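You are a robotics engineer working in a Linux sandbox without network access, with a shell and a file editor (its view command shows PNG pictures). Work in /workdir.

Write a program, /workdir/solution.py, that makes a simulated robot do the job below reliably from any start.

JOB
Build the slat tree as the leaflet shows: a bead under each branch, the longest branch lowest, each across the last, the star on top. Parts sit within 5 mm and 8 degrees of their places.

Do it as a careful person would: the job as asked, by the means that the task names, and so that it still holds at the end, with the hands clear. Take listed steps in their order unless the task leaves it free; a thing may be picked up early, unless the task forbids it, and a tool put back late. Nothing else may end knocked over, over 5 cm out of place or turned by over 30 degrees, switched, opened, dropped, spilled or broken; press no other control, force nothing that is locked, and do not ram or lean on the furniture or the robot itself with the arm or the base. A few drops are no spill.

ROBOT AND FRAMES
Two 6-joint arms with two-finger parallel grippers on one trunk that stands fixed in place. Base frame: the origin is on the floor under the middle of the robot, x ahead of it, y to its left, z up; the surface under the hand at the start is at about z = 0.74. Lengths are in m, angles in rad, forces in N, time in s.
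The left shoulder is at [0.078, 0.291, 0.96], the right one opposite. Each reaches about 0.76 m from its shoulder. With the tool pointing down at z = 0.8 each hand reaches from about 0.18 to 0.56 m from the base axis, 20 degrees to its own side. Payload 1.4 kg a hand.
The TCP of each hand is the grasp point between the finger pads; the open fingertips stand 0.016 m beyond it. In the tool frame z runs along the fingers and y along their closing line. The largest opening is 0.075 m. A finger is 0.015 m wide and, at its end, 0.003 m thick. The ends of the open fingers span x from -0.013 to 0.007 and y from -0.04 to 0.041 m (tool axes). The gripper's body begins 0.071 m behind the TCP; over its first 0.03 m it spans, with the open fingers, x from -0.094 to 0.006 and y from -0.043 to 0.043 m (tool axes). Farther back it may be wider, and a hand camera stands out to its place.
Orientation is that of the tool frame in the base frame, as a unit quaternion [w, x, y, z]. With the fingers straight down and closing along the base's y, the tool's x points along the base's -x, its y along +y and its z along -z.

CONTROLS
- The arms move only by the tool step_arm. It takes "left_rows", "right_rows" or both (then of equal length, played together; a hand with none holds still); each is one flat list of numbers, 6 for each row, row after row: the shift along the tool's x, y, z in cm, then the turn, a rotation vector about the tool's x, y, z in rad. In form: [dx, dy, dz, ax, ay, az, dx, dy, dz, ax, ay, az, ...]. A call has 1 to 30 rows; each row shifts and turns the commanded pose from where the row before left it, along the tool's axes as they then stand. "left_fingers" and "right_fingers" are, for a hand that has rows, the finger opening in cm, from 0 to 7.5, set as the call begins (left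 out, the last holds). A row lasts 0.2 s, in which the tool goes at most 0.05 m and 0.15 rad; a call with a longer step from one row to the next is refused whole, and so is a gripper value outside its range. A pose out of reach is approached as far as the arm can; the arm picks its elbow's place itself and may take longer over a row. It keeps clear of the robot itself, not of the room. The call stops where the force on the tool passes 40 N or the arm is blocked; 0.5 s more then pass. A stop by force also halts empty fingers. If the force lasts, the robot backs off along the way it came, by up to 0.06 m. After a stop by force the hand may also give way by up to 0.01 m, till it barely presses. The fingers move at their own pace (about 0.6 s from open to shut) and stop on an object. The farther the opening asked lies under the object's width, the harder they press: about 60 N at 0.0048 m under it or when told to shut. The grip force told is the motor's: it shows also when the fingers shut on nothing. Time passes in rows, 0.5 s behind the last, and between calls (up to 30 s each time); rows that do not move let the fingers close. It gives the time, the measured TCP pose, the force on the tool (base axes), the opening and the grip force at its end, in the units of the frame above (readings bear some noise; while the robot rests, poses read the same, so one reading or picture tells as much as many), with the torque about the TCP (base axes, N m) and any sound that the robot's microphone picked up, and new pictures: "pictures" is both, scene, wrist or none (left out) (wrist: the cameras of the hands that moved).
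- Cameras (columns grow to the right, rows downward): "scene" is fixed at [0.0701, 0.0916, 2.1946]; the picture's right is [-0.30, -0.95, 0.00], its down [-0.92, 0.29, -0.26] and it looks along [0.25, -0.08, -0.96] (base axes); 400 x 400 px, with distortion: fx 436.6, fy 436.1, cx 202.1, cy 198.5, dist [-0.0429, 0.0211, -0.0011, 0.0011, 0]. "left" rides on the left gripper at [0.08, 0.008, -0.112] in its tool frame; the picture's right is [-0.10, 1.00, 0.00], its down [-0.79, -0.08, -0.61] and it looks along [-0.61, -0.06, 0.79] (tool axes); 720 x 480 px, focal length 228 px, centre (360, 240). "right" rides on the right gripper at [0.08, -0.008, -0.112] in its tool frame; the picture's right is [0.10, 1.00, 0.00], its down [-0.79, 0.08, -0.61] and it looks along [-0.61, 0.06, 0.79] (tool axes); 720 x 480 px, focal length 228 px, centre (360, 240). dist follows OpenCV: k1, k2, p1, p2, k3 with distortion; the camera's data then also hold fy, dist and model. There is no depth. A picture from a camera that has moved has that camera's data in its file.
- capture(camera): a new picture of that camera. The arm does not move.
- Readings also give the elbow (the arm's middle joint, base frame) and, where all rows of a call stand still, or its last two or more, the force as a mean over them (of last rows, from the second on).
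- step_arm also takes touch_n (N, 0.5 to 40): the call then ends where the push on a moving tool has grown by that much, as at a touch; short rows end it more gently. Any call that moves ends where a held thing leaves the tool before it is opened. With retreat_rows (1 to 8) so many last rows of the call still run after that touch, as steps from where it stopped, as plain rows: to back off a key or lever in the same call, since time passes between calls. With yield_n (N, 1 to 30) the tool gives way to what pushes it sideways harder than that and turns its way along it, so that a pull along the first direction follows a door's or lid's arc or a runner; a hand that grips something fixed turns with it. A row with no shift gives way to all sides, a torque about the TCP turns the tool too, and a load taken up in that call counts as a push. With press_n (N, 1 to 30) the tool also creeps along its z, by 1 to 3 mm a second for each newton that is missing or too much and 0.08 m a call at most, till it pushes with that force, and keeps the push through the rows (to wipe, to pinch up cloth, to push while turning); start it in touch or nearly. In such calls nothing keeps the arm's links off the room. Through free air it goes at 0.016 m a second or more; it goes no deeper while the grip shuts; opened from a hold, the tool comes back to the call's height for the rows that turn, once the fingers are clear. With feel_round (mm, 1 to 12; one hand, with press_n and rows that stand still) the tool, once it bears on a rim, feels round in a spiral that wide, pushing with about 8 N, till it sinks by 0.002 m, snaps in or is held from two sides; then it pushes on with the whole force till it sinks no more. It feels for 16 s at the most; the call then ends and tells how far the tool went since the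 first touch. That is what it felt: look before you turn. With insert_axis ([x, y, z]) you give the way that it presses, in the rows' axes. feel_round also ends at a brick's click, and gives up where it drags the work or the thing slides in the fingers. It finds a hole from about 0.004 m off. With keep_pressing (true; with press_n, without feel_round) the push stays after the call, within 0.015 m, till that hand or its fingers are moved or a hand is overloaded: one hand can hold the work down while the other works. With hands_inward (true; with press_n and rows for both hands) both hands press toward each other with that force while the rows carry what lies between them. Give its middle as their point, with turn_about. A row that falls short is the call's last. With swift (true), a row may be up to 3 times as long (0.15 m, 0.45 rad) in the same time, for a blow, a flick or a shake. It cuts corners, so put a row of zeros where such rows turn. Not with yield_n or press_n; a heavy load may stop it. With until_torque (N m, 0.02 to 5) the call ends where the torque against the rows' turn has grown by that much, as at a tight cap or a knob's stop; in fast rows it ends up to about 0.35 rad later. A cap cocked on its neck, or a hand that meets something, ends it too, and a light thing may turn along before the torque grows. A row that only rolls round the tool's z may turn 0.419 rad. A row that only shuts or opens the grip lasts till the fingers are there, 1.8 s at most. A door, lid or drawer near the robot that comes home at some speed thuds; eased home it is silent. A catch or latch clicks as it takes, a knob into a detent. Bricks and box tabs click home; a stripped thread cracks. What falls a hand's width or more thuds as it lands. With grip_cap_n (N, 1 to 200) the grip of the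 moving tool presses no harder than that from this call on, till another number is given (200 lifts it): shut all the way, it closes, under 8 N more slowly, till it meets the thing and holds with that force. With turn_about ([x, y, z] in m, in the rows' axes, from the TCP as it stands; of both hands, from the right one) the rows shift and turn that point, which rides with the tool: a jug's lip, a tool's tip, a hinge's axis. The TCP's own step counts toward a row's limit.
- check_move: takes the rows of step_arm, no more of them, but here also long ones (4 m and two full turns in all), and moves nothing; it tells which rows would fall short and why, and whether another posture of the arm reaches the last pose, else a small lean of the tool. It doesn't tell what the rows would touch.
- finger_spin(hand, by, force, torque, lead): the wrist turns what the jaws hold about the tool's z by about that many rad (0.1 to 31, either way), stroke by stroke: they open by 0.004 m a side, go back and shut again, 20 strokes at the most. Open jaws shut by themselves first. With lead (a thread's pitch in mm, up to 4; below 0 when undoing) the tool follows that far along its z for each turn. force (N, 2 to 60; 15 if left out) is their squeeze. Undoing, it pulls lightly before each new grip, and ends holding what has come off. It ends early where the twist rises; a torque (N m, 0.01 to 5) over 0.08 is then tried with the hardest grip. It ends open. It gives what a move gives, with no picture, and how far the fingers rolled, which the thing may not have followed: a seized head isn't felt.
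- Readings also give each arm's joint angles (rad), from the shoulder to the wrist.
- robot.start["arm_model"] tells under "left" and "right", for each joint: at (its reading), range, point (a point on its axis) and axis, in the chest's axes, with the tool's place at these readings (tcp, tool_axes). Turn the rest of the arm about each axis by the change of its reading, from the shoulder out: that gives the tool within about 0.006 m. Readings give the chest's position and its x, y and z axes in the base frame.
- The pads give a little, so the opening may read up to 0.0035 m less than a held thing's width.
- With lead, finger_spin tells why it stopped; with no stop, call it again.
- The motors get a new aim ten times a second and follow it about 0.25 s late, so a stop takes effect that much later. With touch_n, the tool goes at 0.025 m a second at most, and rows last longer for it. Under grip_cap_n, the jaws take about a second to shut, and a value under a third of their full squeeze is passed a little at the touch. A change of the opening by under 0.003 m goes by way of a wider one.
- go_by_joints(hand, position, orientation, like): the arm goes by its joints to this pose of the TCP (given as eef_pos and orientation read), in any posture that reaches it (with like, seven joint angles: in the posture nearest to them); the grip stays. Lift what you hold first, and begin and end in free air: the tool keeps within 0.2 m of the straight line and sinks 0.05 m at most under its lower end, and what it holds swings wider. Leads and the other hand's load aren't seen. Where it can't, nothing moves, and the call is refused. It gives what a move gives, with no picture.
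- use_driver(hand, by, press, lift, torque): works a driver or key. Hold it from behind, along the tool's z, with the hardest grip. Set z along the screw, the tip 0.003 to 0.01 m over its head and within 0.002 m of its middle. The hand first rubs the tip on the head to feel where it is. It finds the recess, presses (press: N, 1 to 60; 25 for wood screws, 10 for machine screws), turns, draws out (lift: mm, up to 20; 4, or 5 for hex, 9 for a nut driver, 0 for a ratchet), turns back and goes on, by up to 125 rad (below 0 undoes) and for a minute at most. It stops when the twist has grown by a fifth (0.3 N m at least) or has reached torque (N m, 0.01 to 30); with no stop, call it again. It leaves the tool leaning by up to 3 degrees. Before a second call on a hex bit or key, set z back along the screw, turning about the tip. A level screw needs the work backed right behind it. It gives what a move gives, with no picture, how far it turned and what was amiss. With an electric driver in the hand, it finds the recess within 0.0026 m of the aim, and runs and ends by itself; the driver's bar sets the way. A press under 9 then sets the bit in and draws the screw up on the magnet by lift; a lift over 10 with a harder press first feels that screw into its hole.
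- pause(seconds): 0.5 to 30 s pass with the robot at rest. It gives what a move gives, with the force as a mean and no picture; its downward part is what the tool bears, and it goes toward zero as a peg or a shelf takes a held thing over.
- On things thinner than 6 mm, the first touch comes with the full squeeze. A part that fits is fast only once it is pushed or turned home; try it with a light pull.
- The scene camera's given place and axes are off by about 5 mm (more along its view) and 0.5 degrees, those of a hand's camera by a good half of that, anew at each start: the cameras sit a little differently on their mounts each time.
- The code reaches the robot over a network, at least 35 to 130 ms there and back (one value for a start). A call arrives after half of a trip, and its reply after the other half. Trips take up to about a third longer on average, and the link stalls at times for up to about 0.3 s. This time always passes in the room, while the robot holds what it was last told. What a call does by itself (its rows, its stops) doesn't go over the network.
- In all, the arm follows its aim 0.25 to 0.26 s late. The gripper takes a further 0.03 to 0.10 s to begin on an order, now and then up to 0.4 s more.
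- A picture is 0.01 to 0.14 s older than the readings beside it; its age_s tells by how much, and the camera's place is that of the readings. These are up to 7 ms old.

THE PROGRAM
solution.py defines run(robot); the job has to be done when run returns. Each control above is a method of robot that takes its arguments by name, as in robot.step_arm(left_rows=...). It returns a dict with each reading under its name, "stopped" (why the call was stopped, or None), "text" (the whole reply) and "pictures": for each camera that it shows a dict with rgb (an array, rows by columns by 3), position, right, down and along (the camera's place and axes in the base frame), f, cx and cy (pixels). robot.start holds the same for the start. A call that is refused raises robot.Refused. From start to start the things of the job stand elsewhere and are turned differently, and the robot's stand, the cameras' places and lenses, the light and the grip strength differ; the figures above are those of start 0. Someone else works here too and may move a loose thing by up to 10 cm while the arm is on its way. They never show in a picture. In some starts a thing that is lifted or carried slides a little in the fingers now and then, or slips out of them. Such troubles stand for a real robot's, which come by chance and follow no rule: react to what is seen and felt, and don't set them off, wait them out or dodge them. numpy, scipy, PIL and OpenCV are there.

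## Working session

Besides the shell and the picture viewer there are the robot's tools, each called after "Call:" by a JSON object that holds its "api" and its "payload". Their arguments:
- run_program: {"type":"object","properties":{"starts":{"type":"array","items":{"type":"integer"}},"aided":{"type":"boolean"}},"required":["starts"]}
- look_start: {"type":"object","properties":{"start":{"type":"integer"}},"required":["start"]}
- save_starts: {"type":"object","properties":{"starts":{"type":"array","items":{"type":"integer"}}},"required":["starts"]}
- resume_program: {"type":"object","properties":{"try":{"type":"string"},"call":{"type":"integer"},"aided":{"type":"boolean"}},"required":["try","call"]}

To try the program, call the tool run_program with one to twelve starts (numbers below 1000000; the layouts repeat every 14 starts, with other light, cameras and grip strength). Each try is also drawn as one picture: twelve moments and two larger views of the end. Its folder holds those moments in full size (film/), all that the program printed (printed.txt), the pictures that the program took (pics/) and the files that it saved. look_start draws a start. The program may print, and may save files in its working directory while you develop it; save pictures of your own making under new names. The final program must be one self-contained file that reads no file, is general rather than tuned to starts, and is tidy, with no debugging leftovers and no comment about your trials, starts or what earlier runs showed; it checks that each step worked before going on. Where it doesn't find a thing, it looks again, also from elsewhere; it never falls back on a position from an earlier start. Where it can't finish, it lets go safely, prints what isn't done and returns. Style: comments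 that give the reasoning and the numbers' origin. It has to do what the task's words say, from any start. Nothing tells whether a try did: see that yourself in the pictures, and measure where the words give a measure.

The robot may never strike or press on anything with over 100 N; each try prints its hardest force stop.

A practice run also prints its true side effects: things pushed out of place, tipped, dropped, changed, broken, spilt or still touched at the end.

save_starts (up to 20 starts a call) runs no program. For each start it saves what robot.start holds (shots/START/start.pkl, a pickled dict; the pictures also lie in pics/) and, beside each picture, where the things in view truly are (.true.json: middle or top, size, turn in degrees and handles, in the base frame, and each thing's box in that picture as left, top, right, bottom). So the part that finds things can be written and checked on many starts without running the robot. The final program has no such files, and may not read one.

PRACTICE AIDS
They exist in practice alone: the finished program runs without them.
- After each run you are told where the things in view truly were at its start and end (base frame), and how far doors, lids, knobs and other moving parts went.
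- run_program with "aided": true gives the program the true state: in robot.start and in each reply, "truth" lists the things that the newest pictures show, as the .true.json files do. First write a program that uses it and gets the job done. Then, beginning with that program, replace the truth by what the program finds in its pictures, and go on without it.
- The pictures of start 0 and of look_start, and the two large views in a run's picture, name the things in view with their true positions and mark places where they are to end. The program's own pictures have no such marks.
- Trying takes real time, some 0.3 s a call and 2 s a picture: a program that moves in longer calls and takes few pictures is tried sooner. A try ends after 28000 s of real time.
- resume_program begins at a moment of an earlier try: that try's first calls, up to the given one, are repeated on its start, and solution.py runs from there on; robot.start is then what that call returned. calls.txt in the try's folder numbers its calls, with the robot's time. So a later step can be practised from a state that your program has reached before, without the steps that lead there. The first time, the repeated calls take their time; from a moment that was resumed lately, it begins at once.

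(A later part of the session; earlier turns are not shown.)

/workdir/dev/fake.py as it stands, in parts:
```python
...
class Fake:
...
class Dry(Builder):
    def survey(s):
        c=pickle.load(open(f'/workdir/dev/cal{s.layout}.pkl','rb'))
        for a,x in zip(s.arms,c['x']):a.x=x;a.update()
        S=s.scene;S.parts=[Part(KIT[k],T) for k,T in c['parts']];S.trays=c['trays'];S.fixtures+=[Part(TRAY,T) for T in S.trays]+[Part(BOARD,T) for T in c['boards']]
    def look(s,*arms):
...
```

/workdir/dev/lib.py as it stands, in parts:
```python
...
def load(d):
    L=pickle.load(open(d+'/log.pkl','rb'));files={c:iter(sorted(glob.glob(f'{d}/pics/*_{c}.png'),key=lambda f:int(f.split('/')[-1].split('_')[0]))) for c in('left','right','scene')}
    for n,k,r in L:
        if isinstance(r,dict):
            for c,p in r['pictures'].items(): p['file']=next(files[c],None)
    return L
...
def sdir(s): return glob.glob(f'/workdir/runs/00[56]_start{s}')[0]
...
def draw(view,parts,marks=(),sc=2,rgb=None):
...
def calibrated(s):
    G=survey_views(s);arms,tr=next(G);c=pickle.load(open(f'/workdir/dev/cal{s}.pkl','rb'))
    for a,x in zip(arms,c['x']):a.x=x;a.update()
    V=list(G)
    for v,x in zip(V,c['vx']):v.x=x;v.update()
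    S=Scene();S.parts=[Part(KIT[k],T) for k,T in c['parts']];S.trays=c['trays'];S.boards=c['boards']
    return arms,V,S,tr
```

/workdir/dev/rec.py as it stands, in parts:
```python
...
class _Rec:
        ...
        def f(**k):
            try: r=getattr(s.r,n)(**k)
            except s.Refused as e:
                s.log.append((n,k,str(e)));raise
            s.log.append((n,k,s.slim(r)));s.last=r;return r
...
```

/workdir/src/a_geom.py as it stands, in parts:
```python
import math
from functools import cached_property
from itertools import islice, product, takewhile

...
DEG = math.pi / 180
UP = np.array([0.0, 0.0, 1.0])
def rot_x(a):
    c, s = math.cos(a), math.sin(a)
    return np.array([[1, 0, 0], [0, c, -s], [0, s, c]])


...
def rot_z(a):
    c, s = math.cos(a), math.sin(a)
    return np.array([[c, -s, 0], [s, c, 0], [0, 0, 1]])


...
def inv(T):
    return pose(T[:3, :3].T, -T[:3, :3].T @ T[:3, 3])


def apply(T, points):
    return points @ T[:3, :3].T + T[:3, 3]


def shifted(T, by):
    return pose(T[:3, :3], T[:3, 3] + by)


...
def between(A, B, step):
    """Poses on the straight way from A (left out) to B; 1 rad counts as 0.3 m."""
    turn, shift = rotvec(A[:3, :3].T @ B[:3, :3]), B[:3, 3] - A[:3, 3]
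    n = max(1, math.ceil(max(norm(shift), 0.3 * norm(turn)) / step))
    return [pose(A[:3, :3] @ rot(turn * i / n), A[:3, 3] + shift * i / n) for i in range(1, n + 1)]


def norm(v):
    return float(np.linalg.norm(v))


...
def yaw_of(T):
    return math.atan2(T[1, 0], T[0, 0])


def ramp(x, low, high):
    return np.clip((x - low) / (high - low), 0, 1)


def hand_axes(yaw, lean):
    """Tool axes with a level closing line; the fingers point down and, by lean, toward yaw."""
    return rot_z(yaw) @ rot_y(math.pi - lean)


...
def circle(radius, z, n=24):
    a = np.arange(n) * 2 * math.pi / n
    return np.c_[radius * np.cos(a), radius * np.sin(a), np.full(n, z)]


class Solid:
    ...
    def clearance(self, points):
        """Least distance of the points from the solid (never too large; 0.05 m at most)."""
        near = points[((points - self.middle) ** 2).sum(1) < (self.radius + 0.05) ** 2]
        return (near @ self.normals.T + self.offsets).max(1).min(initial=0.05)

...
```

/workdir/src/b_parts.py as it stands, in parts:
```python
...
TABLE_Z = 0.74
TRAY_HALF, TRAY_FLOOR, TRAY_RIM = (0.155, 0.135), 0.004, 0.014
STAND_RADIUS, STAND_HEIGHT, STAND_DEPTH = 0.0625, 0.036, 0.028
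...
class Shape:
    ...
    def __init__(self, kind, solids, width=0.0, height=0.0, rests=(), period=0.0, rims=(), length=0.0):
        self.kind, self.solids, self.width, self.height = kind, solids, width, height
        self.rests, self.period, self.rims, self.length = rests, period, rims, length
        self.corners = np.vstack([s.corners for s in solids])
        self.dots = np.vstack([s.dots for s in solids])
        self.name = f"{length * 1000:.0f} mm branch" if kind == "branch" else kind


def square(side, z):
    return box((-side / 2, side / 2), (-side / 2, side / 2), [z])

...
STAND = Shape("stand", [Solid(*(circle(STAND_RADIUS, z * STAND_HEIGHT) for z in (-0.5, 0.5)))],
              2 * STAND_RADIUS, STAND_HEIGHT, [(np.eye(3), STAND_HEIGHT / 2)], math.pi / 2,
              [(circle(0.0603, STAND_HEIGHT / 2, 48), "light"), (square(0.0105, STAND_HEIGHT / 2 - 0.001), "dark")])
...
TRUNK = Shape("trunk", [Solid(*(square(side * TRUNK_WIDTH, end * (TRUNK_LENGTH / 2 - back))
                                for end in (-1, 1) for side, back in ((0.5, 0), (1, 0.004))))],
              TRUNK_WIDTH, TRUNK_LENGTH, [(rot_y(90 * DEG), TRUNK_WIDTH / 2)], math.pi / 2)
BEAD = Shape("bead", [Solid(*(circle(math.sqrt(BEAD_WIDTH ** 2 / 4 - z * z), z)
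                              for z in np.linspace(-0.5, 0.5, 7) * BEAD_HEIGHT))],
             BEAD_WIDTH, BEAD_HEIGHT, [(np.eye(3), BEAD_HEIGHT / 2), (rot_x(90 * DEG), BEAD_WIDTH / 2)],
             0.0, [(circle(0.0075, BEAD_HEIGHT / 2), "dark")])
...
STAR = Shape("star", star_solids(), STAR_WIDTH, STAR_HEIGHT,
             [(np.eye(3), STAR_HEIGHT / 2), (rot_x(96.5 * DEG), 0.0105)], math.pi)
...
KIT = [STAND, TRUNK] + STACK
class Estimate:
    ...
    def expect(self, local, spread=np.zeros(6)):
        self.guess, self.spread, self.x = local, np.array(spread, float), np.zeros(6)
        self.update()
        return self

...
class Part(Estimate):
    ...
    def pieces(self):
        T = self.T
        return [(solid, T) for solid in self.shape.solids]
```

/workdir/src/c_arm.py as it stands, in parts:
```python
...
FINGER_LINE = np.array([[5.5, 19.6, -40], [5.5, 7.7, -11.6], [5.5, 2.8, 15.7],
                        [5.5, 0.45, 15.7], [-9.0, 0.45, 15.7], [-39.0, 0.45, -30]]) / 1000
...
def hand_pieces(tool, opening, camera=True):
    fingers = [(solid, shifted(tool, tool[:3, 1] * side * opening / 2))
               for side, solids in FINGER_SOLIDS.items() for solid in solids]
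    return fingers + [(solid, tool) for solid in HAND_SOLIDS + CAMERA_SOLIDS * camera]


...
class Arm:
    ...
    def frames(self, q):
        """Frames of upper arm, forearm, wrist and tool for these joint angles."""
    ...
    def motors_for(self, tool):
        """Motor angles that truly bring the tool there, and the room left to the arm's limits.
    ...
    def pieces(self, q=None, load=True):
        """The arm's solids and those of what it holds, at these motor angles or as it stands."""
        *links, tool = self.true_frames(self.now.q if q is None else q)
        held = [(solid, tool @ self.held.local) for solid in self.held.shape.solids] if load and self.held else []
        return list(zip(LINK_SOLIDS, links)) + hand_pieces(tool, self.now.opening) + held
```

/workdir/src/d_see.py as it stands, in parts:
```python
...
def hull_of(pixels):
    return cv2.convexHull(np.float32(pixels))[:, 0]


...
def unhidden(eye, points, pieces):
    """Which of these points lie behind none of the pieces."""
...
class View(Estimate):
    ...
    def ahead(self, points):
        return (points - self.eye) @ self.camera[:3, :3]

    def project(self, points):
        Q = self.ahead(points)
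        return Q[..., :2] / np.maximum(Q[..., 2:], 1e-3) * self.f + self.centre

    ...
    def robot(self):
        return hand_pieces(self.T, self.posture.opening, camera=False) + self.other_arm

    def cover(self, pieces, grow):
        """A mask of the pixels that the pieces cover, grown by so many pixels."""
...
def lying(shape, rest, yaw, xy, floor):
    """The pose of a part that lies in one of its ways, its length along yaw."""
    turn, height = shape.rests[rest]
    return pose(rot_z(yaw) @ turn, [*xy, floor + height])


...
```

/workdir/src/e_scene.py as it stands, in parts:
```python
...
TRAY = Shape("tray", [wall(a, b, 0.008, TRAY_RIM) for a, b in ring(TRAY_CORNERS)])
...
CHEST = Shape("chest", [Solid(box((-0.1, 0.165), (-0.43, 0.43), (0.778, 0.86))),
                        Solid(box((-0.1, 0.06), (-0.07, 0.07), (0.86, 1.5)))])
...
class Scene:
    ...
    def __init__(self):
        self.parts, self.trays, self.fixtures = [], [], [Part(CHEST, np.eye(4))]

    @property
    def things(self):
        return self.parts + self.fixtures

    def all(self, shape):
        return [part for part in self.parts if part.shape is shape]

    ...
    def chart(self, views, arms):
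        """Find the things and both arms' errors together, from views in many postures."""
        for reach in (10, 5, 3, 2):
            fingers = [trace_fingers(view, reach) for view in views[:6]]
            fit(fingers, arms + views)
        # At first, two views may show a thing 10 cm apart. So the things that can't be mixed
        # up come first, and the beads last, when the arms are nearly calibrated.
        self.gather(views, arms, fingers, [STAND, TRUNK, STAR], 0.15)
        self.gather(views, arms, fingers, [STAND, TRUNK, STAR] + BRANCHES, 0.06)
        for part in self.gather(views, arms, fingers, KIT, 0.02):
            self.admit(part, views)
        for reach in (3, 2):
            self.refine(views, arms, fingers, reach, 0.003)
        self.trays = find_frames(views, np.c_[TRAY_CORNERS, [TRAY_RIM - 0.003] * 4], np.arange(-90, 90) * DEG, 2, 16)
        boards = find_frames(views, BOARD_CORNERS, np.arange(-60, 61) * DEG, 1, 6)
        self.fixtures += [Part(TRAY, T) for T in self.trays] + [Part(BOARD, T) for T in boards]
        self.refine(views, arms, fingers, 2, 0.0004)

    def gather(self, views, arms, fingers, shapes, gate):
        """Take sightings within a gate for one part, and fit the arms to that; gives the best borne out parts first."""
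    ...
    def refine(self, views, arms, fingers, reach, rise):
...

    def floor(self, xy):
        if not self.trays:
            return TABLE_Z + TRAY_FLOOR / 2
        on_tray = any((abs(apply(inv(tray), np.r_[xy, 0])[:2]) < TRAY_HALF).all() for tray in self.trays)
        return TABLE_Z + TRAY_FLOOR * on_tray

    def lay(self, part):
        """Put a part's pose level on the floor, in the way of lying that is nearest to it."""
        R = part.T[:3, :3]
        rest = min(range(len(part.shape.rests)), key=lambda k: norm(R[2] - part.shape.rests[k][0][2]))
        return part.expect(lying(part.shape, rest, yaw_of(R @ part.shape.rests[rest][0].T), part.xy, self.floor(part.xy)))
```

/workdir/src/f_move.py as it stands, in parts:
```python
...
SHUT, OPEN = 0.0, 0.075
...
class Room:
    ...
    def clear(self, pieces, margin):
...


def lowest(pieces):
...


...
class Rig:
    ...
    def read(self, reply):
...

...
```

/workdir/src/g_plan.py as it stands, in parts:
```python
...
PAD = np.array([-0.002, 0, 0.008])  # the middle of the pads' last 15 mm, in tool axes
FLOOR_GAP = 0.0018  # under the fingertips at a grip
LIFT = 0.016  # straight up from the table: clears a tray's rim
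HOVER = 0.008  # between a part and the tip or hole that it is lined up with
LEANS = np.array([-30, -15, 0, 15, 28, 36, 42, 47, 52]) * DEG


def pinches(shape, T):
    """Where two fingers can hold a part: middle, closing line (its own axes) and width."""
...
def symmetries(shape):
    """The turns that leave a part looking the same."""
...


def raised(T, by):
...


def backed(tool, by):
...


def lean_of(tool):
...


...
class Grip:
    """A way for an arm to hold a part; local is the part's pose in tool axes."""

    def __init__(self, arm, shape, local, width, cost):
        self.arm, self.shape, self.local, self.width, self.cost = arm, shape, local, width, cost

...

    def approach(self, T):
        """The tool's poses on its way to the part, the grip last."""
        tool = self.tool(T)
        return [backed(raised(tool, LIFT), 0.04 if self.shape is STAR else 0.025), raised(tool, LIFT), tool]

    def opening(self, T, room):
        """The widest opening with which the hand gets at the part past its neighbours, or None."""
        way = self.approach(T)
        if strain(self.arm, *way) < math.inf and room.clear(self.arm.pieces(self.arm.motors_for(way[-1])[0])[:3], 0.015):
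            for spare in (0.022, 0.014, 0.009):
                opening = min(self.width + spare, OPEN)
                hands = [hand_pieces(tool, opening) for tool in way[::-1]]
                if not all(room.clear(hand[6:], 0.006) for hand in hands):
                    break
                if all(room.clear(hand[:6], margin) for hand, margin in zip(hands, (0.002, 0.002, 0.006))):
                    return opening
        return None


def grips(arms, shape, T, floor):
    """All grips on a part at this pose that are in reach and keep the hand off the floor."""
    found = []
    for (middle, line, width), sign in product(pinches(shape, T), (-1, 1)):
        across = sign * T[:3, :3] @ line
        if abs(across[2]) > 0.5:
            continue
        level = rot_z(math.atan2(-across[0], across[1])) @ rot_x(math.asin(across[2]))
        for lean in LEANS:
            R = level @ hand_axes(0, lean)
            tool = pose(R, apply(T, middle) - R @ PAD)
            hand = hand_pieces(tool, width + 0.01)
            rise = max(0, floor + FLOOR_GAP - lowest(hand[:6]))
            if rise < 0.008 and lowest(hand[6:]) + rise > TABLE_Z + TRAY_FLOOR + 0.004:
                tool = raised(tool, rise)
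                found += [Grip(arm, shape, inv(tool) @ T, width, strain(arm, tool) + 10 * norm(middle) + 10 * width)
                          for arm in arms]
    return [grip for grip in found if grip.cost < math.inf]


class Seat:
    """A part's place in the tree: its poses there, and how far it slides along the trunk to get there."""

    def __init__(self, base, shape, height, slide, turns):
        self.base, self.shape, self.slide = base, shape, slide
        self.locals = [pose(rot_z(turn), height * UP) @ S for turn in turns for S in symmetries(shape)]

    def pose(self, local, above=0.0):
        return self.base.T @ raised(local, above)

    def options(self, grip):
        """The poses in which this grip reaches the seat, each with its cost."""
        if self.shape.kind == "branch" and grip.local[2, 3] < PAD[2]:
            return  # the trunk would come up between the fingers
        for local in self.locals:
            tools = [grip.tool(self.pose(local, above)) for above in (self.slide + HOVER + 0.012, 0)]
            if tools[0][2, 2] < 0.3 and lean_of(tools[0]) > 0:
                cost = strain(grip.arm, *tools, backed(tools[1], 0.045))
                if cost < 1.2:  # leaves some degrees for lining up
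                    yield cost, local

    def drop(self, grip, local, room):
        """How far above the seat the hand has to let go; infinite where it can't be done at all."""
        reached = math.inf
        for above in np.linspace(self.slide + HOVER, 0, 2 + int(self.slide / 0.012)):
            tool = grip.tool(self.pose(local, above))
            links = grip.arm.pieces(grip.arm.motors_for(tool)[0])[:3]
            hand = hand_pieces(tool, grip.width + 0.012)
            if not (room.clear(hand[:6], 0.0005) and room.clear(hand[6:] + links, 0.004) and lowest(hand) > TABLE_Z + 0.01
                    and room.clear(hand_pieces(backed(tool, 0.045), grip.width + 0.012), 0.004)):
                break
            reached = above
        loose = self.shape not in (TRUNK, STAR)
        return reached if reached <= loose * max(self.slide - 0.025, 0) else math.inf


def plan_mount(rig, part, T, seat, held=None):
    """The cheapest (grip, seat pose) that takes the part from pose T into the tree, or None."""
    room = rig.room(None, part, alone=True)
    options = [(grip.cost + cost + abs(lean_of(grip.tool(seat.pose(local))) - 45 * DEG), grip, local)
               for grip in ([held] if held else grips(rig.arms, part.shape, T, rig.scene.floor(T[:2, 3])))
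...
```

View /workdir/v1.png

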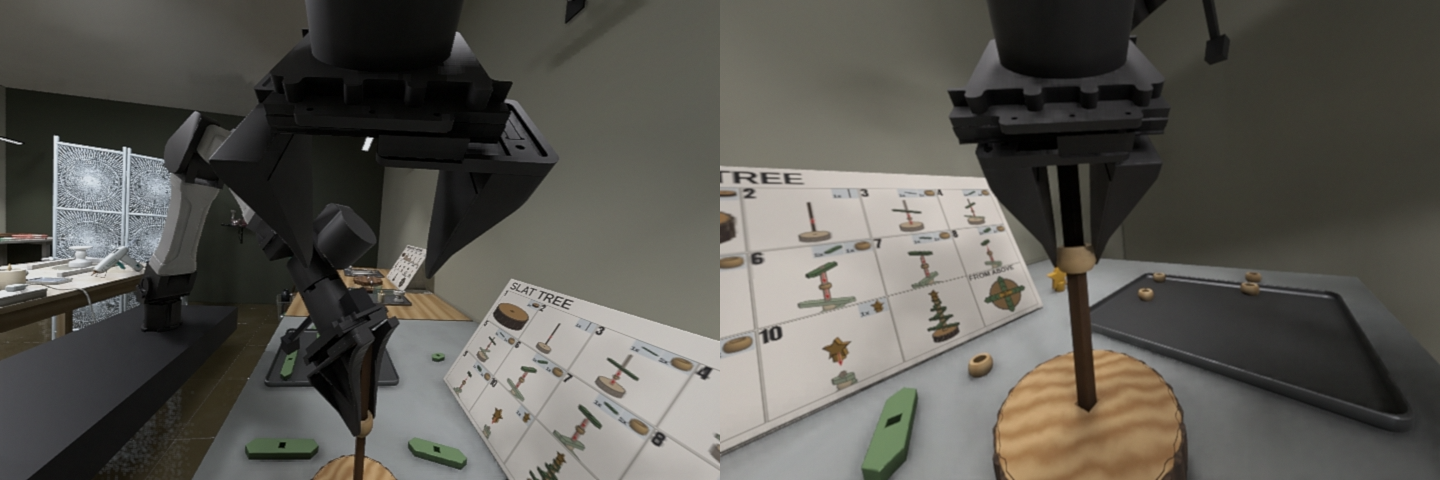

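```bash
cd /workdir && python3 - <<'E'
s=open('/workdir/src/g_plan.py').read()
a=s.index('class Seat:')
s=s[:a]+'''class Seat:
    """A part's place in the tree: its poses there, and how far it slides along the trunk to get there."""

    def __init__(self, base, shape, height, slide, turns):
        self.base, self.shape, self.slide = base, shape, slide
        self.locals = [pose(rot_z(turn), height * UP) @ S for turn in turns for S in symmetries(shape)]
        self.known = {}

    def pose(self, local, above=0.0):
        return self.base.T @ raised(local, above)

    def recall(self, method, grip, local, *more):
        """Many grips end in the same hand pose; each of these is worked out only once."""
        key = method, grip.arm, *grip.tool(local).round(3).flat
        if key not in self.known:
            self.known[key] = method(grip, local, *more)
        return self.known[key]

    def strain(self, grip, local):
        """The cost of reaching the seat with this grip; infinite where it can't."""
        high, low = (grip.tool(self.pose(local, above)) for above in (self.slide + ARRIVAL, 0))
        between_fingers = self.shape.kind == "branch" and grip.local[2, 3] < PAD[2]
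        if between_fingers or low[2, 2] > 0.3 or lean_of(low) < 0:
            return math.inf
        return strain(grip.arm, high, low, backed(low, RETREAT))

    def drop(self, grip, local, room):
        """How far above the seat the hand has to let go; infinite where that is too far."""
        reached = math.inf
        for above in np.linspace(self.slide + HOVER, 0, 2 + int(self.slide / 0.008)):
            tool = grip.tool(self.pose(local, above))
            links = grip.arm.pieces(grip.arm.motors_for(tool)[0])[:3]
            hand, away = (hand_pieces(T, grip.width + RELEASE) for T in (tool, backed(tool, RETREAT)))
            if not (room.clear(hand[:6], 0.0005) and room.clear(hand[6:] + away + links, 0.004)
                    and lowest(hand) > TABLE_Z + 0.01):
                break
            reached = above
        allowed = 0 if self.shape in (TRUNK, STAR) else min(max(self.slide - 0.025, 0), MAX_DROP)
        return reached if reached <= allowed else math.inf


Plan = namedtuple("Plan", "cost part grip goal")


def cheapest(plans):
    return min(filter(None, plans), key=lambda plan: plan.cost, default=None)


def plan_mount(rig, part, T, seat, held=None):
    """The best way to take the part from pose T into the tree, or None; the goal is its pose on the seat's base."""
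    room = rig.room(None, part, alone=True)
    options = []
    for grip, local in product([held] if held else grips(rig.arms, part.shape, T), seat.locals):
        cost = seat.recall(seat.strain, grip, local)
        if cost < (2.0 if held else 1.0):  # leaves some degrees for lining up
            options.append((grip.cost + cost + abs(lean_of(grip.tool(seat.pose(local))) - 45 * DEG), grip, local))
    openings, best = {held: OPEN}, Plan(math.inf, part, None, None)
    for cost, grip, local in sorted(options, key=lambda option: option[0]):
        if cost > best.cost - 0.2:
            break
        if openings.get(grip, True):
            cost += 3 * seat.recall(seat.drop, grip, local, room)
            if cost < best.cost and grip not in openings:
                openings[grip] = grip.opening(T, room)
            if openings.get(grip):
                best = cheapest([best, Plan(cost + grip.squeeze(openings[grip]), part, grip, local)])
    return best if best.grip else None


def free_poses(rig, part):
    """Random poses in which the part can be put down, well clear of the other things."""
    scene, shape, random = rig.scene, part.shape, np.random.default_rng(0)
    stand, room = scene.all(STAND)[0], rig.room(None, part, alone=True)
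    above_stand = rig.room(None, part, stand, alone=True)
    flips = [S for S in symmetries(shape) if S[0, 0] > 0.999]
    for _ in range(1500):
        # On the stand's rim a bead lies high enough for a flat grip: the camera clears the table.
        high = shape is BEAD and random.uniform() < 0.2
        xy = stand.xy + 0.044 * rot_z(random.uniform(0, 6.28))[:2, 0] if high else random.uniform((0.25, -0.5), (0.62, 0.5))
        rest = random.integers(2) if shape is STAR else 0
        T = lying(shape, rest, random.uniform(0, 6.28), xy, scene.floor(xy) + high * STAND_HEIGHT)
        if scene.on_table(xy) and (above_stand if high else room).clear([(solid, T) for solid in shape.solids], 0.015):
            yield [T @ S for S in flips]


def plan_shift(rig, part, T, seat, held=None):
    """The best way to put the part down at a goal where either hand can take it anew and mount it, or None."""
    def plans():
        for goals in free_poses(rig, part) if takes else ():
            options = [Plan(cost + strain(grip.arm, grip.tool(goal)), part, grip, goal)
                       for (grip, cost), goal in product(takes.items(), goals) if grip.rise(goal) < 0.004]
            for plan in sorted(options, key=lambda plan: plan.cost)[:2]:
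                opening = plan.grip.opening(plan.goal, room)
                onward = opening and plan_mount(rig, part, plan.goal, seat)
                if onward:
                    yield plan._replace(cost=plan.cost + plan.grip.squeeze(opening) + onward.cost + norm(plan.goal[:2, 3] - T[:2, 3]))
                if opening:
                    break

    room = rig.room(None, part, alone=True)
    if held:
        takes = {held: 0}
    else:
        tried = ((grip, grip.opening(T, room)) for grip in sorted(grips(rig.arms, part.shape, T), key=lambda grip: grip.cost))
        takes = {grip: grip.cost + grip.squeeze(opening) for grip, opening in islice(filter(all, tried), 20)}
    return cheapest(islice(plans(), 6))


'''
s=s.replace('''FLOOR_GAP = 0.0018  # under the fingertips at a grip
LIFT = 0.016  # straight up from the table: clears a tray's rim
HOVER = 0.008  # between a part and the tip or hole that it is lined up with
LEANS = np.array([-30, -15, 0, 15, 28, 36, 42, 47, 52]) * DEG
''','''FLOOR_GAP = 0.002  # under the fingertips at a grip
LIFT = 0.016  # straight up from the table: clears a tray's rim
ARRIVAL, HOVER = 0.02, 0.007  # between a part and the tip or hole, when it arrives and when it is lined up
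RELEASE, RETREAT = 0.012, 0.045  # how far the fingers open, and then draw back, at the tree
MAX_DROP = 0.072  # a part may slide down the trunk's last bit: from under a hand's width it lands softly
LEANS = np.array([-40, -28, -15, 0, 15, 28, 36, 42, 47, 52, 58, 64]) * DEG
''')
a=s.index('def grips(');b=s.index('class Seat:')
s=s[:a]+'''def grips(arms, shape, T):
    """All grips on a part at this pose that are in reach and keep the hand off the floor."""
    found = []
    for (middle, line, width), sign in product(pinches(shape, T), (-1, 1)):
        across = sign * T[:3, :3] @ line
        if abs(across[2]) > 0.5:
            continue
        level = rot_z(math.atan2(-across[0], across[1])) @ rot_x(math.asin(across[2]))
        for lean in LEANS:
            R = level @ hand_axes(0, lean)
            tool = pose(R, apply(T, middle) - R @ PAD)
            costs = {arm: strain(arm, tool) for arm in arms}
            rise = Grip(None, shape, inv(tool) @ T, width).rise(T) if min(costs.values()) < math.inf else math.inf
            if rise < 0.008:  # half of the pads' length
                found += [Grip(arm, shape, inv(raised(tool, rise)) @ T, width, cost + 10 * norm(middle) + 10 * width)
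                          for arm, cost in costs.items() if cost < math.inf]
    return found


'''+s[b:]
s=s.replace('def __init__(self, arm, shape, local, width, cost):','def __init__(self, arm, shape, local, width, cost=0.0):')
s=s.replace('''    def approach(self, T):
        """The tool's poses on its way to the part, the grip last."""
        tool = self.tool(T)
''','''    def rise(self, T):
        """How much higher the fingers have to be to clear what the part lies on; infinite if the camera is too low."""
        hand = hand_pieces(self.tool(T), self.width + 0.01)
        rise = max(0, apply(T, self.shape.corners)[:, 2].min() + FLOOR_GAP - lowest(hand[:6]))
        return rise if lowest(hand[6:]) + rise > TABLE_Z + TRAY_FLOOR + 0.004 else math.inf

    def squeeze(self, opening):
        """A cost for fingers that pass the part closely."""
        return 40 * max(0, self.width + 0.02 - opening)

    def approach(self, T):
        """The tool's poses on its way to the part, the grip last."""
        tool = raised(self.tool(T), min(self.rise(T), 0.004))
''').replace('(0.002, 0.002, 0.006)','(0.0015, 0.002, 0.006)')
open('/workdir/src/g_plan.py','w').write(s)

s=open('/workdir/src/a_geom.py').read().replace('import math\n','import math\nfrom collections import namedtuple\n');open('/workdir/src/a_geom.py','w').write(s)

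s=open('/workdir/src/e_scene.py').read()
s=s.replace('''        self.refine(views, arms, fingers, 2, 0.0004)
''','''        self.refine(views, arms, fingers, 2, 0.0004)
        self.area = hull_of(np.vstack([apply(t.T, t.shape.corners)[:, :2] for t in self.things if t.shape is not CHEST]))
''').replace('''    def floor(self, xy):''','''    def on_table(self, xy):
        """Between the things that lay there at first, there surely is table."""
        return cv2.pointPolygonTest(self.area, tuple(map(float, xy)), True) > 0.02

    def floor(self, xy):''').replace('''[Part(CHEST, np.eye(4))]
''','''[Part(CHEST, np.eye(4))]
        self.area = None
''')
open('/workdir/src/e_scene.py','w').write(s)
E
cd dev; cat > p1.py <<'E'
# planning only: which parts are direct / shift / none
from fake import *
for s in map(int,sys.argv[1:]):
    R=Fake(load(sdir(s))[0][2]);B=Dry(R);R.rig=B;B.layout=s;B.survey();B.tree=B.scene.all(STAND);print(s,end=': ');t0=time.time()
    while len(B.tree)<len(KIT):
        seat=B.seat();P=[p for p in B.scene.all(seat.shape) if p not in B.tree];t=time.time()
        if not P: p=Part(seat.shape,np.eye(4));B.scene.parts.append(p);tag='missing';pl=None
        else:
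            pl=cheapest(plan_mount(B,p,p.T,seat) for p in P);tag=''
            if not pl:
                for p in sorted(P,key=lambda p:norm(p.xy-B.tree[0].xy)):
                    pl=plan_shift(B,p,p.T,seat)
                    if pl:tag='S'+pl.grip.arm.name[0];pl=plan_mount(B,p,pl.goal,seat);break
            if pl:p=pl.part;tag+=pl.grip.arm.name[0]+'%.1f'%pl.cost
            else:tag=f'NONE{p.xy.round(3)}y{yaw_of(p.T)/DEG:.0f}g{len(grips(B.arms,p.shape,p.T))}'
        print({'bead':'o'}.get(p.shape.name,p.shape.name[:3].strip())+':'+tag+('(%.0fs)'%(time.time()-t) if time.time()-t>4 else ''),end=' ',flush=True)
        local=pl.goal if pl else seat.locals[0];p.parent=seat.base;p.expect(pose(rot_z(yaw_of(local)),local[:3,3]));B.tree.append(p)
    print('%.0fs'%(time.time()-t0))
E
sed -i "s/\[Part(BOARD,T) for T in c\['boards'\]\]/&;S.area=hull_of(np.vstack([apply(t.T,t.shape.corners)[:,:2] for t in S.things if t.shape is not CHEST]))/" fake.py
cat > par.sh <<'E'
cd /workdir/dev; (python3 $1 0 1 2 3 4 5 6 > o1.txt 2>&1 & python3 $1 7 8 9 10 11 12 13 > o2.txt 2>&1; wait); cat o1.txt o2.txt | grep -v '^ *[~^]*$' | cut -c1-420
E
bash par.sh p1.py
```

```text
0: tru:r0.9 o:Srr0.7(101s) 180:r1.3 o:l0.7 158:l1.1 o:l0.6 136:r0.8 o:l0.5 114:l1.3 o:r0.5 92:l0.8 o:r0.6 70:Sll1.3 o:r0.6 48:l0.9 sta:r0.7 105s
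1: tru:r1.3 o:Srl0.7(17s) 180:l0.9 o:r0.7 158:NONE[0.694 0.382]y117g0 o:l0.6 136:l1.2 o:r0.5 114:Slr0.8 o:r0.5 92:Srl0.8 o:l0.5 70:Slr0.6 o:r0.6 48:l0.5 sta:Srl0.8 24s
2: tru:r0.7 o:Sll0.7(6s) 180:r0.8 o:r0.7 158:l1.2 o:r0.6 136:NONE[0.162 0.205]y90g62 o:r0.7 114:r1.3 o:l0.8 92:r0.7 o:Srl0.5 70:Slr0.7 o:missing 48:l0.9 sta:r0.4 14s
3: tru:r1.5 o:Slr0.7(8s) 180:l1.4 o:r0.7 158:l1.0 o:r0.6 136:l0.8 o:l0.5 114:l1.0 o:r0.5 92:l0.7 o:l0.5 70:l1.5 o:l0.5 48:NONE[0.759 0.25 ]y5g1 sta:r0.7 13s
4: tru:r1.0 o:Srr0.7(6s) 180:NONE[0.645 0.284]y101g0 o:l0.7 158:l1.0 o:r0.6 136:r0.7 o:l0.5 114:l0.8 o:l0.5 92:Slr0.7 o:r0.5 70:l0.8 o:r0.5 48:Slr0.5 sta:r0.5 11s
5: tru:r1.8 o:Slr0.7(6s) 180:l0.9 o:r0.7 158:NONE[0.747 0.392]y113g0 o:r0.6 136:l1.0 o:r0.5 114:NONE[0.607 0.363]y102g19 o:l0.5 92:l1.2 o:r0.6 70:l1.1 o:l0.8 48:r0.6 sta:r0.5 8s
6: tru:r0.7 o:Sll0.7(14s) 180:l1.2 o:r0.7 158:NONE[0.683 0.407]y58g5 o:r0.6 136:Sll0.8 o:r0.5 114:r0.9 o:r0.5 92:l0.9 o:r0.5 70:r1.3 o:r0.6 48:Sll0.6 sta:r0.9 18s
7: tru:Srr0.7 o:Srr0.7(10s) 180:r0.8 o:r0.7 158:l1.3 o:l0.6 136:r0.7 o:r0.5 114:l0.9 o:r0.5 92:r2.2 o:r1.0 70:l0.7 o:r1.1 48:NONE[0.748 0.258]y27g0 sta:r0.6 17s
8: tru:r1.5 o:Sll0.7(44s) 180:NONE[0.671 0.053]y85g0 o:r0.7 158:NONE[0.61  0.424]y90g0 o:r0.6 136:r0.8 o:r0.5 114:Slr0.8 o:r0.5 92:NONE[0.604 0.199]y74g0 o:l0.9 70:Slr0.7 o:r1.1 48:l1.1 sta:r0.5 52s
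9: tru:r0.9 o:Sll0.7(11s) 180:l0.8 o:r0.7 158:r1.1 o:r0.6 136:l0.9 o:r0.5 114:Sll1.0 o:r0.5 92:l0.8 o:r0.6 70:l1.0 o:Srr0.5 48:l0.7 sta:Srr0.6 17s
10: tru:Srl0.6 o:Srr0.7(39s) 180:l0.9 o:r0.7 158:l1.4 o:r0.6 136:l0.8 o:r0.5 114:l0.8 o:r0.5 92:l0.8 o:r0.5 70:l0.7 o:l0.8 48:Sll0.5 sta:r1.3 47s
11: tru:r1.0 o:Srl0.7(7s) 180:Srl1.0 o:r0.7 158:r1.9 o:r0.6 136:r0.8 o:r0.5 114:Slr0.8 o:l0.6 92:Srr0.8 o:r0.6 70:Slr0.7 o:r1.2 48:NONE[0.204 0.255]y103g37 sta:r0.7 15s
12: tru:r2.1 o:Srl0.7 180:l1.4 o:l0.7 158:NONE[0.609 0.322]y90g0 o:l0.7 136:l1.9 o:r0.6 114:Slr0.8 o:l0.6 92:l0.9 o:r0.7 70:Slr0.8 o:r0.7 48:l0.7 sta:r1.1 8s
13: tru:r1.3 o:Slr0.7(49s) 180:l1.0 o:r0.7 158:l1.0 o:r0.6 136:l1.3 o:l0.5 114:Sll0.9 o:r0.5 92:l0.7 o:r0.5 70:Sll0.8 o:r0.5 48:NONE[0.752 0.38 ]y21g1 sta:r1.6 54s
```

```bash
cd /workdir && python3 - <<'E'
s=open('/workdir/src/g_plan.py').read()
a=s.index('def free_poses(')
s=s[:a]+'''def open_grips(arms, shape, T, room):
    """The grips that get past the neighbours, each with its cost, about the cheapest first."""
    for grip in sorted(grips(arms, shape, T), key=lambda grip: grip.cost):
        opening = grip.opening(T, room)
        if opening:
            yield grip, grip.cost + grip.squeeze(opening)


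def free_poses(rig, part):
    """Random poses in which the part can be put down well clear of the other things, each with either side up."""
    scene, shape, random = rig.scene, part.shape, np.random.default_rng(0)
    stand = scene.all(STAND)[0]
    rooms = rig.room(None, part, alone=True), rig.room(None, part, stand, alone=True)
    flips = [S for S in symmetries(shape) if S[0, 0] > 0.999]
    for n in range(1500):
        # On the stand's rim a bead lies high enough for a flat grip, which takes it all down the trunk.
        high = shape is BEAD and n % 2
        xy = stand.xy + 0.044 * rot_z(random.uniform(0, 6.28))[:2, 0] if high else random.uniform((0.25, -0.5), (0.62, 0.5))
        T = lying(shape, n % 2 if shape is STAR else 0, random.uniform(0, 6.28), xy, scene.floor(xy, shape))
        if scene.on_table(xy) and rooms[high].clear(shape.pieces(T), 0.015):
            yield [T @ S for S in flips]


def plan_shift(rig, part, T, seat, held=None):
    """The best way to put the part down at a goal where either hand can take it anew and mount it, or None."""
    def put_downs():
        for goals in free_poses(rig, part) if takes else ():
            options = [Plan(cost + strain(grip.arm, grip.tool(goal)) + norm(goal[:2, 3] - T[:2, 3]), part, grip, goal)
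                       for (grip, cost), goal in product(takes, goals) if grip.tool(goal)[2, 2] < 0]
            for plan in sorted(options, key=lambda plan: plan.cost)[:3]:
                opening = plan.grip.rise(plan.goal) < 0.004 and plan.grip.opening(plan.goal, room)
                if opening:
                    yield plan._replace(cost=plan.cost + plan.grip.squeeze(opening))
                    break

    room = rig.room(None, part, alone=True)
    takes = [(held, 0)] if held else list(islice(open_grips(rig.arms, part.shape, T, room), 24))
    pairs = ((plan, plan_mount(rig, part, plan.goal, seat)) for plan in islice(put_downs(), 80))
    return cheapest(islice((plan._replace(cost=plan.cost + onward.cost) for plan, onward in pairs if onward), 6))


def hooks(arms, shape, T):
    """Poses, as grips, that set a corner of the shut fingertips into the hole in a part's top."""
    point = np.r_[T[:2, 3], apply(T, shape.corners)[:, 2].max()]
    for yaw, lean, roll in product(np.arange(0, 360, 15) * DEG, np.arange(25, 61, 7) * DEG, np.arange(0, 360, 20) * DEG):
        R = hand_axes(yaw, lean) @ rot_z(roll)
        corner, *sides = FINGER_LINE[[3, 1, 4] if R[2, 0] < 0 else [4, 3, 5]] * [1, 0, 1] @ R.T
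        slope = min((side - corner)[2] / norm(side - corner) for side in sides)
        if slope > 0.33:
            # The corner sinks by about 7 mm times this sine; 2.5 mm more press with some 4 N.
            tool = pose(R, point - corner - (0.007 * slope + 0.0025) * UP)
            for arm in arms:
                cost = strain(arm, tool, raised(tool, 0.03)) + 3 * (0.7 - slope)
                if cost < math.inf:
                    yield Grip(arm, shape, inv(tool) @ T, 0, cost)


def plan_drag(rig, part, T, seat):
    """The best way to draw a part that no hand can grip over the table, to a goal where one can, or None."""
    def passes(hook, T):
        tool = hook.tool(T)
        hand = hand_pieces(tool, SHUT)
        return (strain(hook.arm, tool) < math.inf and lowest(hand[6:]) > TABLE_Z + 0.012 and room.clear(hand[:6], 0.002)
                and room.clear(hand[6:] + hook.arm.pieces(hook.arm.motors_for(tool)[0])[:3], 0.006))

    shape, room = part.shape, rig.room(None, part, alone=True)
    gap, goals = min(0.004, room.clearance(shape.pieces(T), stop=-1) - 0.001), []
    for way in circle(0.015, 0):
        free = takewhile(lambda goal: room.clear(shape.pieces(goal), gap), (shifted(T, k * way) for k in range(1, 12)))
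        for goal in list(free)[1::2]:
            cost = next(open_grips(rig.arms, shape, goal, room), (None, math.inf))[1]
            if cost < math.inf and rig.scene.on_table(goal[:2, 3], -0.02):
                goals.append((cost + 10 * norm(goal - T), goal))
    usable = [hook for hook in sorted(hooks(rig.arms, shape, T), key=lambda hook: hook.cost) if passes(hook, T)]
    for _, goal in sorted(goals, key=lambda option: option[0])[:20]:
        for hook in usable[:100]:
            if all(passes(hook, P) for P in [goal, raised(goal, 0.03), raised(T, 0.03)] + between(T, goal, 0.01)):
                return Plan(hook.cost, part, hook, goal)
    return None


'''
open('/workdir/src/g_plan.py','w').write(s)
s=open('/workdir/src/b_parts.py').read()
s=s.replace('''if kind == "branch" else kind
''','''if kind == "branch" else kind

    def pieces(self, T):
        return [(solid, T) for solid in self.solids]
''').replace('''        T = self.T
        return [(solid, T) for solid in self.shape.solids]''','''        return self.shape.pieces(self.T)''')
open('/workdir/src/b_parts.py','w').write(s)
s=open('/workdir/src/c_arm.py').read()
s=s.replace('held = [(solid, tool @ self.held.local) for solid in self.held.shape.solids] if','held = self.held.shape.pieces(tool @ self.held.local) if')
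open('/workdir/src/c_arm.py','w').write(s)
s=open('/workdir/src/e_scene.py').read()
s=s.replace('def on_table(self, xy):','def on_table(self, xy, margin=0.02):').replace('True) > 0.02','True) > margin')
s=s.replace('''    def floor(self, xy):
''','''    def floor(self, xy, shape):
        """The height of what a part of this shape lies on at this place."""
        for stand in self.all(STAND):
            if shape is not STAND and norm(xy - stand.xy) < STAND_RADIUS:
                return stand.T[2, 3] + STAND_HEIGHT / 2
''').replace('''        return part.expect(lying(part.shape, rest, yaw_of(R @ part.shape.rests[rest][0].T), part.xy, self.floor(part.xy)))''','''        yaw = yaw_of(R @ part.shape.rests[rest][0].T)
        return part.expect(lying(part.shape, rest, yaw, part.xy, self.floor(part.xy, part.shape)))''')
open('/workdir/src/e_scene.py','w').write(s)
s=open('/workdir/dev/p1.py').read()
s=s.replace("""            if pl:p=pl.part""","""            if not pl:
                d=plan_drag(B,p,p.T,seat)
                if d:
                    R=d.grip.tool(p.T)[:3,:3];tag=f'DRAG{d.grip.arm.name[0]}{d.cost:.1f}{((d.goal-p.T)[:2,3]*1e3).round()}z{R[:,2].round(1)}'
                    pl=plan_mount(B,p,d.goal,seat)
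                    if not pl:
                        pl=plan_shift(B,p,d.goal,seat)
                        if pl:tag+='S';pl=plan_mount(B,p,pl.goal,seat)
            if pl:p=pl.part""").replace("        print({'bead'","        if 'DRAG' in tag or 'NONE' in tag or time.time()-t>4:print({'bead'")
open('/workdir/dev/p1.py','w').write(s)
E
bash dev/par.sh p1.py
```

```text
0: o:Srr0.7(26s) 30s
1: o:Srr0.7(8s) 158:DRAGl0.2[-45. -78.]z[ 0.7  0.  -0.7]Sr0.8 16s
2: o:Sll0.7(4s) 136:NONE[0.162 0.205]y90g62(4s) 16s
3: o:Srr0.7(5s) 48:DRAGl0.8[-30.   0.]z[ 0.7 -0.4 -0.6]l0.7 11s
4: o:Srl0.7(6s) 180:DRAGl0.1[-58. -16.]z[ 0.7 -0.  -0.7]l1.0 13s
5: o:Sll0.7(4s) 158:NONE[0.747 0.392]y113g0 114:DRAGl0.1[-29.  -8.]z[ 0.7 -0.2 -0.7]l1.1 8s
6: o:Sll0.7(6s) 158:DRAGl0.2[-30.   0.]z[ 0.7  0.2 -0.7]l1.1 11s
7: o:Srr0.7(10s) 48:DRAGl1.1[-52.  30.]z[ 0.7 -0.4 -0.6]Sr0.5 18s
8: o:Sll0.7(15s) 180:NONE[0.671 0.053]y85g0 158:DRAGl0.1[-30.   0.]z[ 0.7  0.2 -0.7]Sr0.8 92:DRAGl0.1[-60.   0.]z[ 0.7 -0.2 -0.7]l1.6 26s
9: o:Slr0.7(6s) 12s
10: o:Srr0.7(8s) 16s
11: 48:NONE[0.204 0.255]y103g37 15s
12: 158:DRAGl0.1[-60.   0.]z[ 0.7  0.  -0.7]Sr1.3 8s
13: o:Srr0.7(15s) 48:DRAGl1.0[-30.   0.]z[ 0.7  0.4 -0.5]l0.7 20s
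```

```bash
cd /workdir/dev && cat > p2.py <<'E'
from fake import *
ims=[]
for s in map(int,sys.argv[1:]):
    R=Fake(load(sdir(s))[0][2]);B=Dry(R);R.rig=B;B.layout=s;B.survey()
    im=np.full((520,640,3),255,np.uint8);f=lambda P:np.int32(np.c_[(0.65-P[:,1])*640,(0.9-P[:,0])*640])
    for t in B.scene.things:
        for so,T in t.pieces():cv2.polylines(im,[np.int32(hull_of(f(apply(T,so.corners))))],True,(0,130,0) if t.shape.kind=='branch' else (60,60,60),1,cv2.LINE_AA)
    cv2.polylines(im,[f(B.scene.area)],True,(255,200,200),1)
    for a in B.arms:
        for r in(.535,.70):cv2.circle(im,tuple(map(int,f(apply(a.base,a.foot)[None])[0])),int(r*640),(180,180,255),1)
    cv2.putText(im,str(s),(5,20),0,.7,(0,0,0));ims.append(im)
cv2.imwrite('/workdir/v1.png',np.vstack([np.hstack(ims[:2]),np.hstack(ims[2:])]))
E
python3 p2.py 2 5 8 11
```

```text
(no output)
```

View /workdir/v1.png

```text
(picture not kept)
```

```bash
cd /workdir/dev && cat > p3.py <<'E'
from lib import *
rows=[]
for s,P in((2,(.162,.205,.746)),(11,(.204,.255,.746))):
    arms,V,S,tr=calibrated(s);P=np.array(P);print([(q['centre'],q['yaw'],q['tilt']) for q in tr if norm(q['centre']-P)<.03])
    V=[v for v in V if v.frames(v.project(P),30) and unhidden(v.eye,P[None],v.robot()).all()];V.sort(key=lambda v:norm(v.eye-P));ims=[]
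    for v in V[:3]:
        im=draw(v,[Part(TRAY,T) for T in S.trays]+S.parts,sc=2)[::-1,::-1].copy()
        E=v.project(np.linspace((.165,.1,.86),(.165,.4,.86),40));E2=v.project(np.linspace((.165,.1,.778),(.165,.4,.778),40))
        for u in np.vstack([E,E2]):cv2.circle(im,tuple(map(int,u*2)),2,(0,255,255),-1)
        o=np.int32(np.clip(v.project(P)*2-250,0,[940,460]));ims.append(np.uint8(255*(im[o[1]:o[1]+500,o[0]:o[0]+500][::-1,::-1]/255)**.7))
    rows.append(np.hstack((ims+[ims[0]*0]*3)[:3]))
cv2.imwrite('/workdir/v1.png',np.vstack(rows))
E
python3 p3.py
```

```text
[([0.176, 0.201, 0.746], -91.0, 0)]
[([0.212, 0.255, 0.746], 104.0, 0)]
```

View /workdir/v1.png

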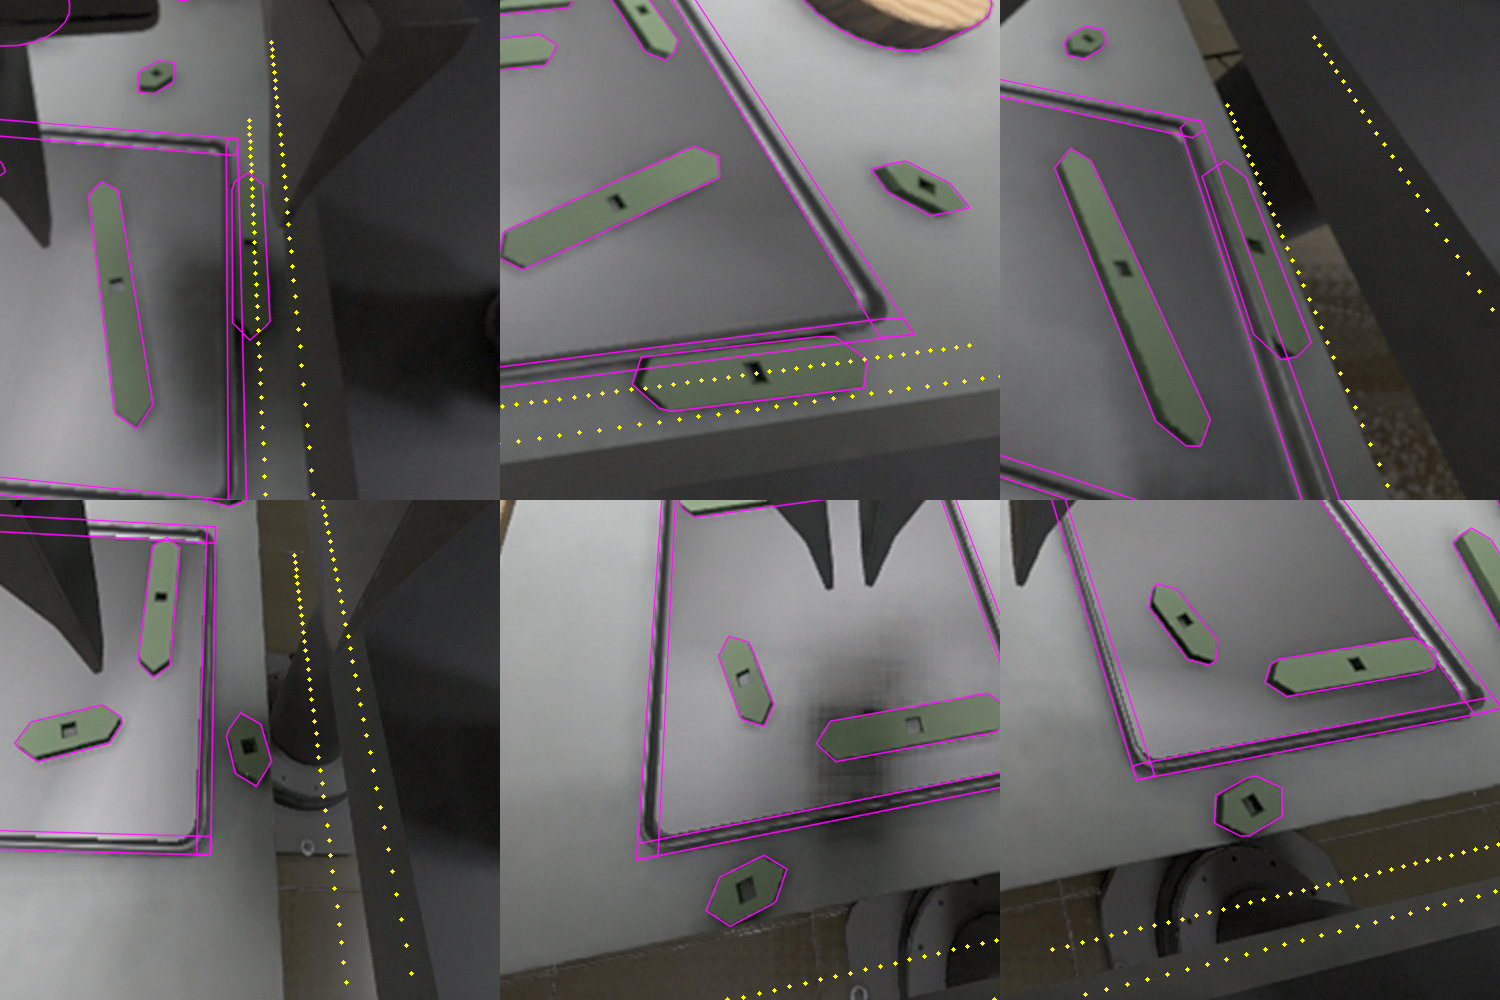

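```bash
cd /workdir/dev && cat > p4.py <<'E'
from lib import *
ims=[];ims2=[]
def prof(V,E,P):  # P[z,x,n,3] -> mean edge strength
    tot=0;w=1e-3
    for v,e in zip(V,E):
        sh=P.shape[:-1];u=v.project(P);u[v.ahead(P)[...,2]<.02]=-9
        val=cv2.remap(e,np.float32(u.reshape(sh[0],-1,2)),None,cv2.INTER_LINEAR,borderValue=math.nan).reshape(sh)
        ww=np.isfinite(val)/(((P-v.eye)**2).sum(-1)+.01)**1.5;tot=tot+(ww*np.nan_to_num(val)).sum(-1);w=w+ww.sum(-1)
    return tot/w
for s in (2,10,13,5,11,8):
    arms,V,S,tr=calibrated(s);E=[]
    for v in V:
        light=np.log(cv2.GaussianBlur(v.maps[...,0],(0,0),.6)+10);E.append(np.float32(np.where(v.cover(v.robot(),3),np.nan,ramp(np.hypot(*np.gradient(light)),.01,.15))))
    zs=np.arange(.88,.72,-.001);xs=np.arange(.11,.25,.001)
    P=np.stack(np.broadcast_arrays(xs[None,:,None],np.linspace(-.2,.2,30)[None,None],zs[:,None,None]),-1);m=prof(V,E,P)
    k=np.unravel_index(m[:115].argmax(),m.shape);print(s,'shelf',xs[k[1]].round(3),zs[k[0]].round(3),'feet',[apply(a.base,a.foot).round(3) for a in arms])
    ims.append(cv2.resize(np.uint8(m/m.max()*255),(240,274)))
    col=[]
    for T in S.trays[:1]:
      for k in range(4):
        zs=np.arange(.02,-.0051,-.0005);xs=np.arange(-.02,.0101,.0005)+TRAY_HALF[k%2]
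        P=np.stack(np.broadcast_arrays(xs[None,:,None],np.linspace(-.11,.11,30)[None,None],zs[:,None,None]),-1);m=prof(V,E,apply(T@pose(rot_z(k*np.pi/2)),P))
        im=cv2.resize(np.uint8(m/m.max()*255),(240,200));im[160,::4]=255;im[::4,160]=255;im[80,::8]=255;im[::8,80]=255;col.append(im[30:])
    ims2.append(np.vstack(col))
cv2.imwrite('/workdir/v1.png',np.vstack([np.hstack(ims),np.hstack(ims2)]))
E
python3 p4.py
```

```text
2 shelf 0.151 0.794 feet [array([0.057, 0.301, 0.958]), array([ 0.062, -0.301,  0.958])]
10 shelf 0.144 0.794 feet [array([0.06 , 0.298, 0.955]), array([ 0.06 , -0.298,  0.955])]
13 shelf 0.157 0.845 feet [array([0.059, 0.301, 0.961]), array([ 0.06 , -0.301,  0.959])]
5 shelf 0.163 0.793 feet [array([0.079, 0.3  , 0.955]), array([ 0.04 , -0.3  ,  0.959])]
11 shelf 0.154 0.857 feet [array([0.069, 0.296, 0.955]), array([ 0.052, -0.297,  0.958])]
8 shelf 0.165 0.857 feet [array([0.056, 0.299, 0.961]), array([ 0.063, -0.298,  0.958])]
```

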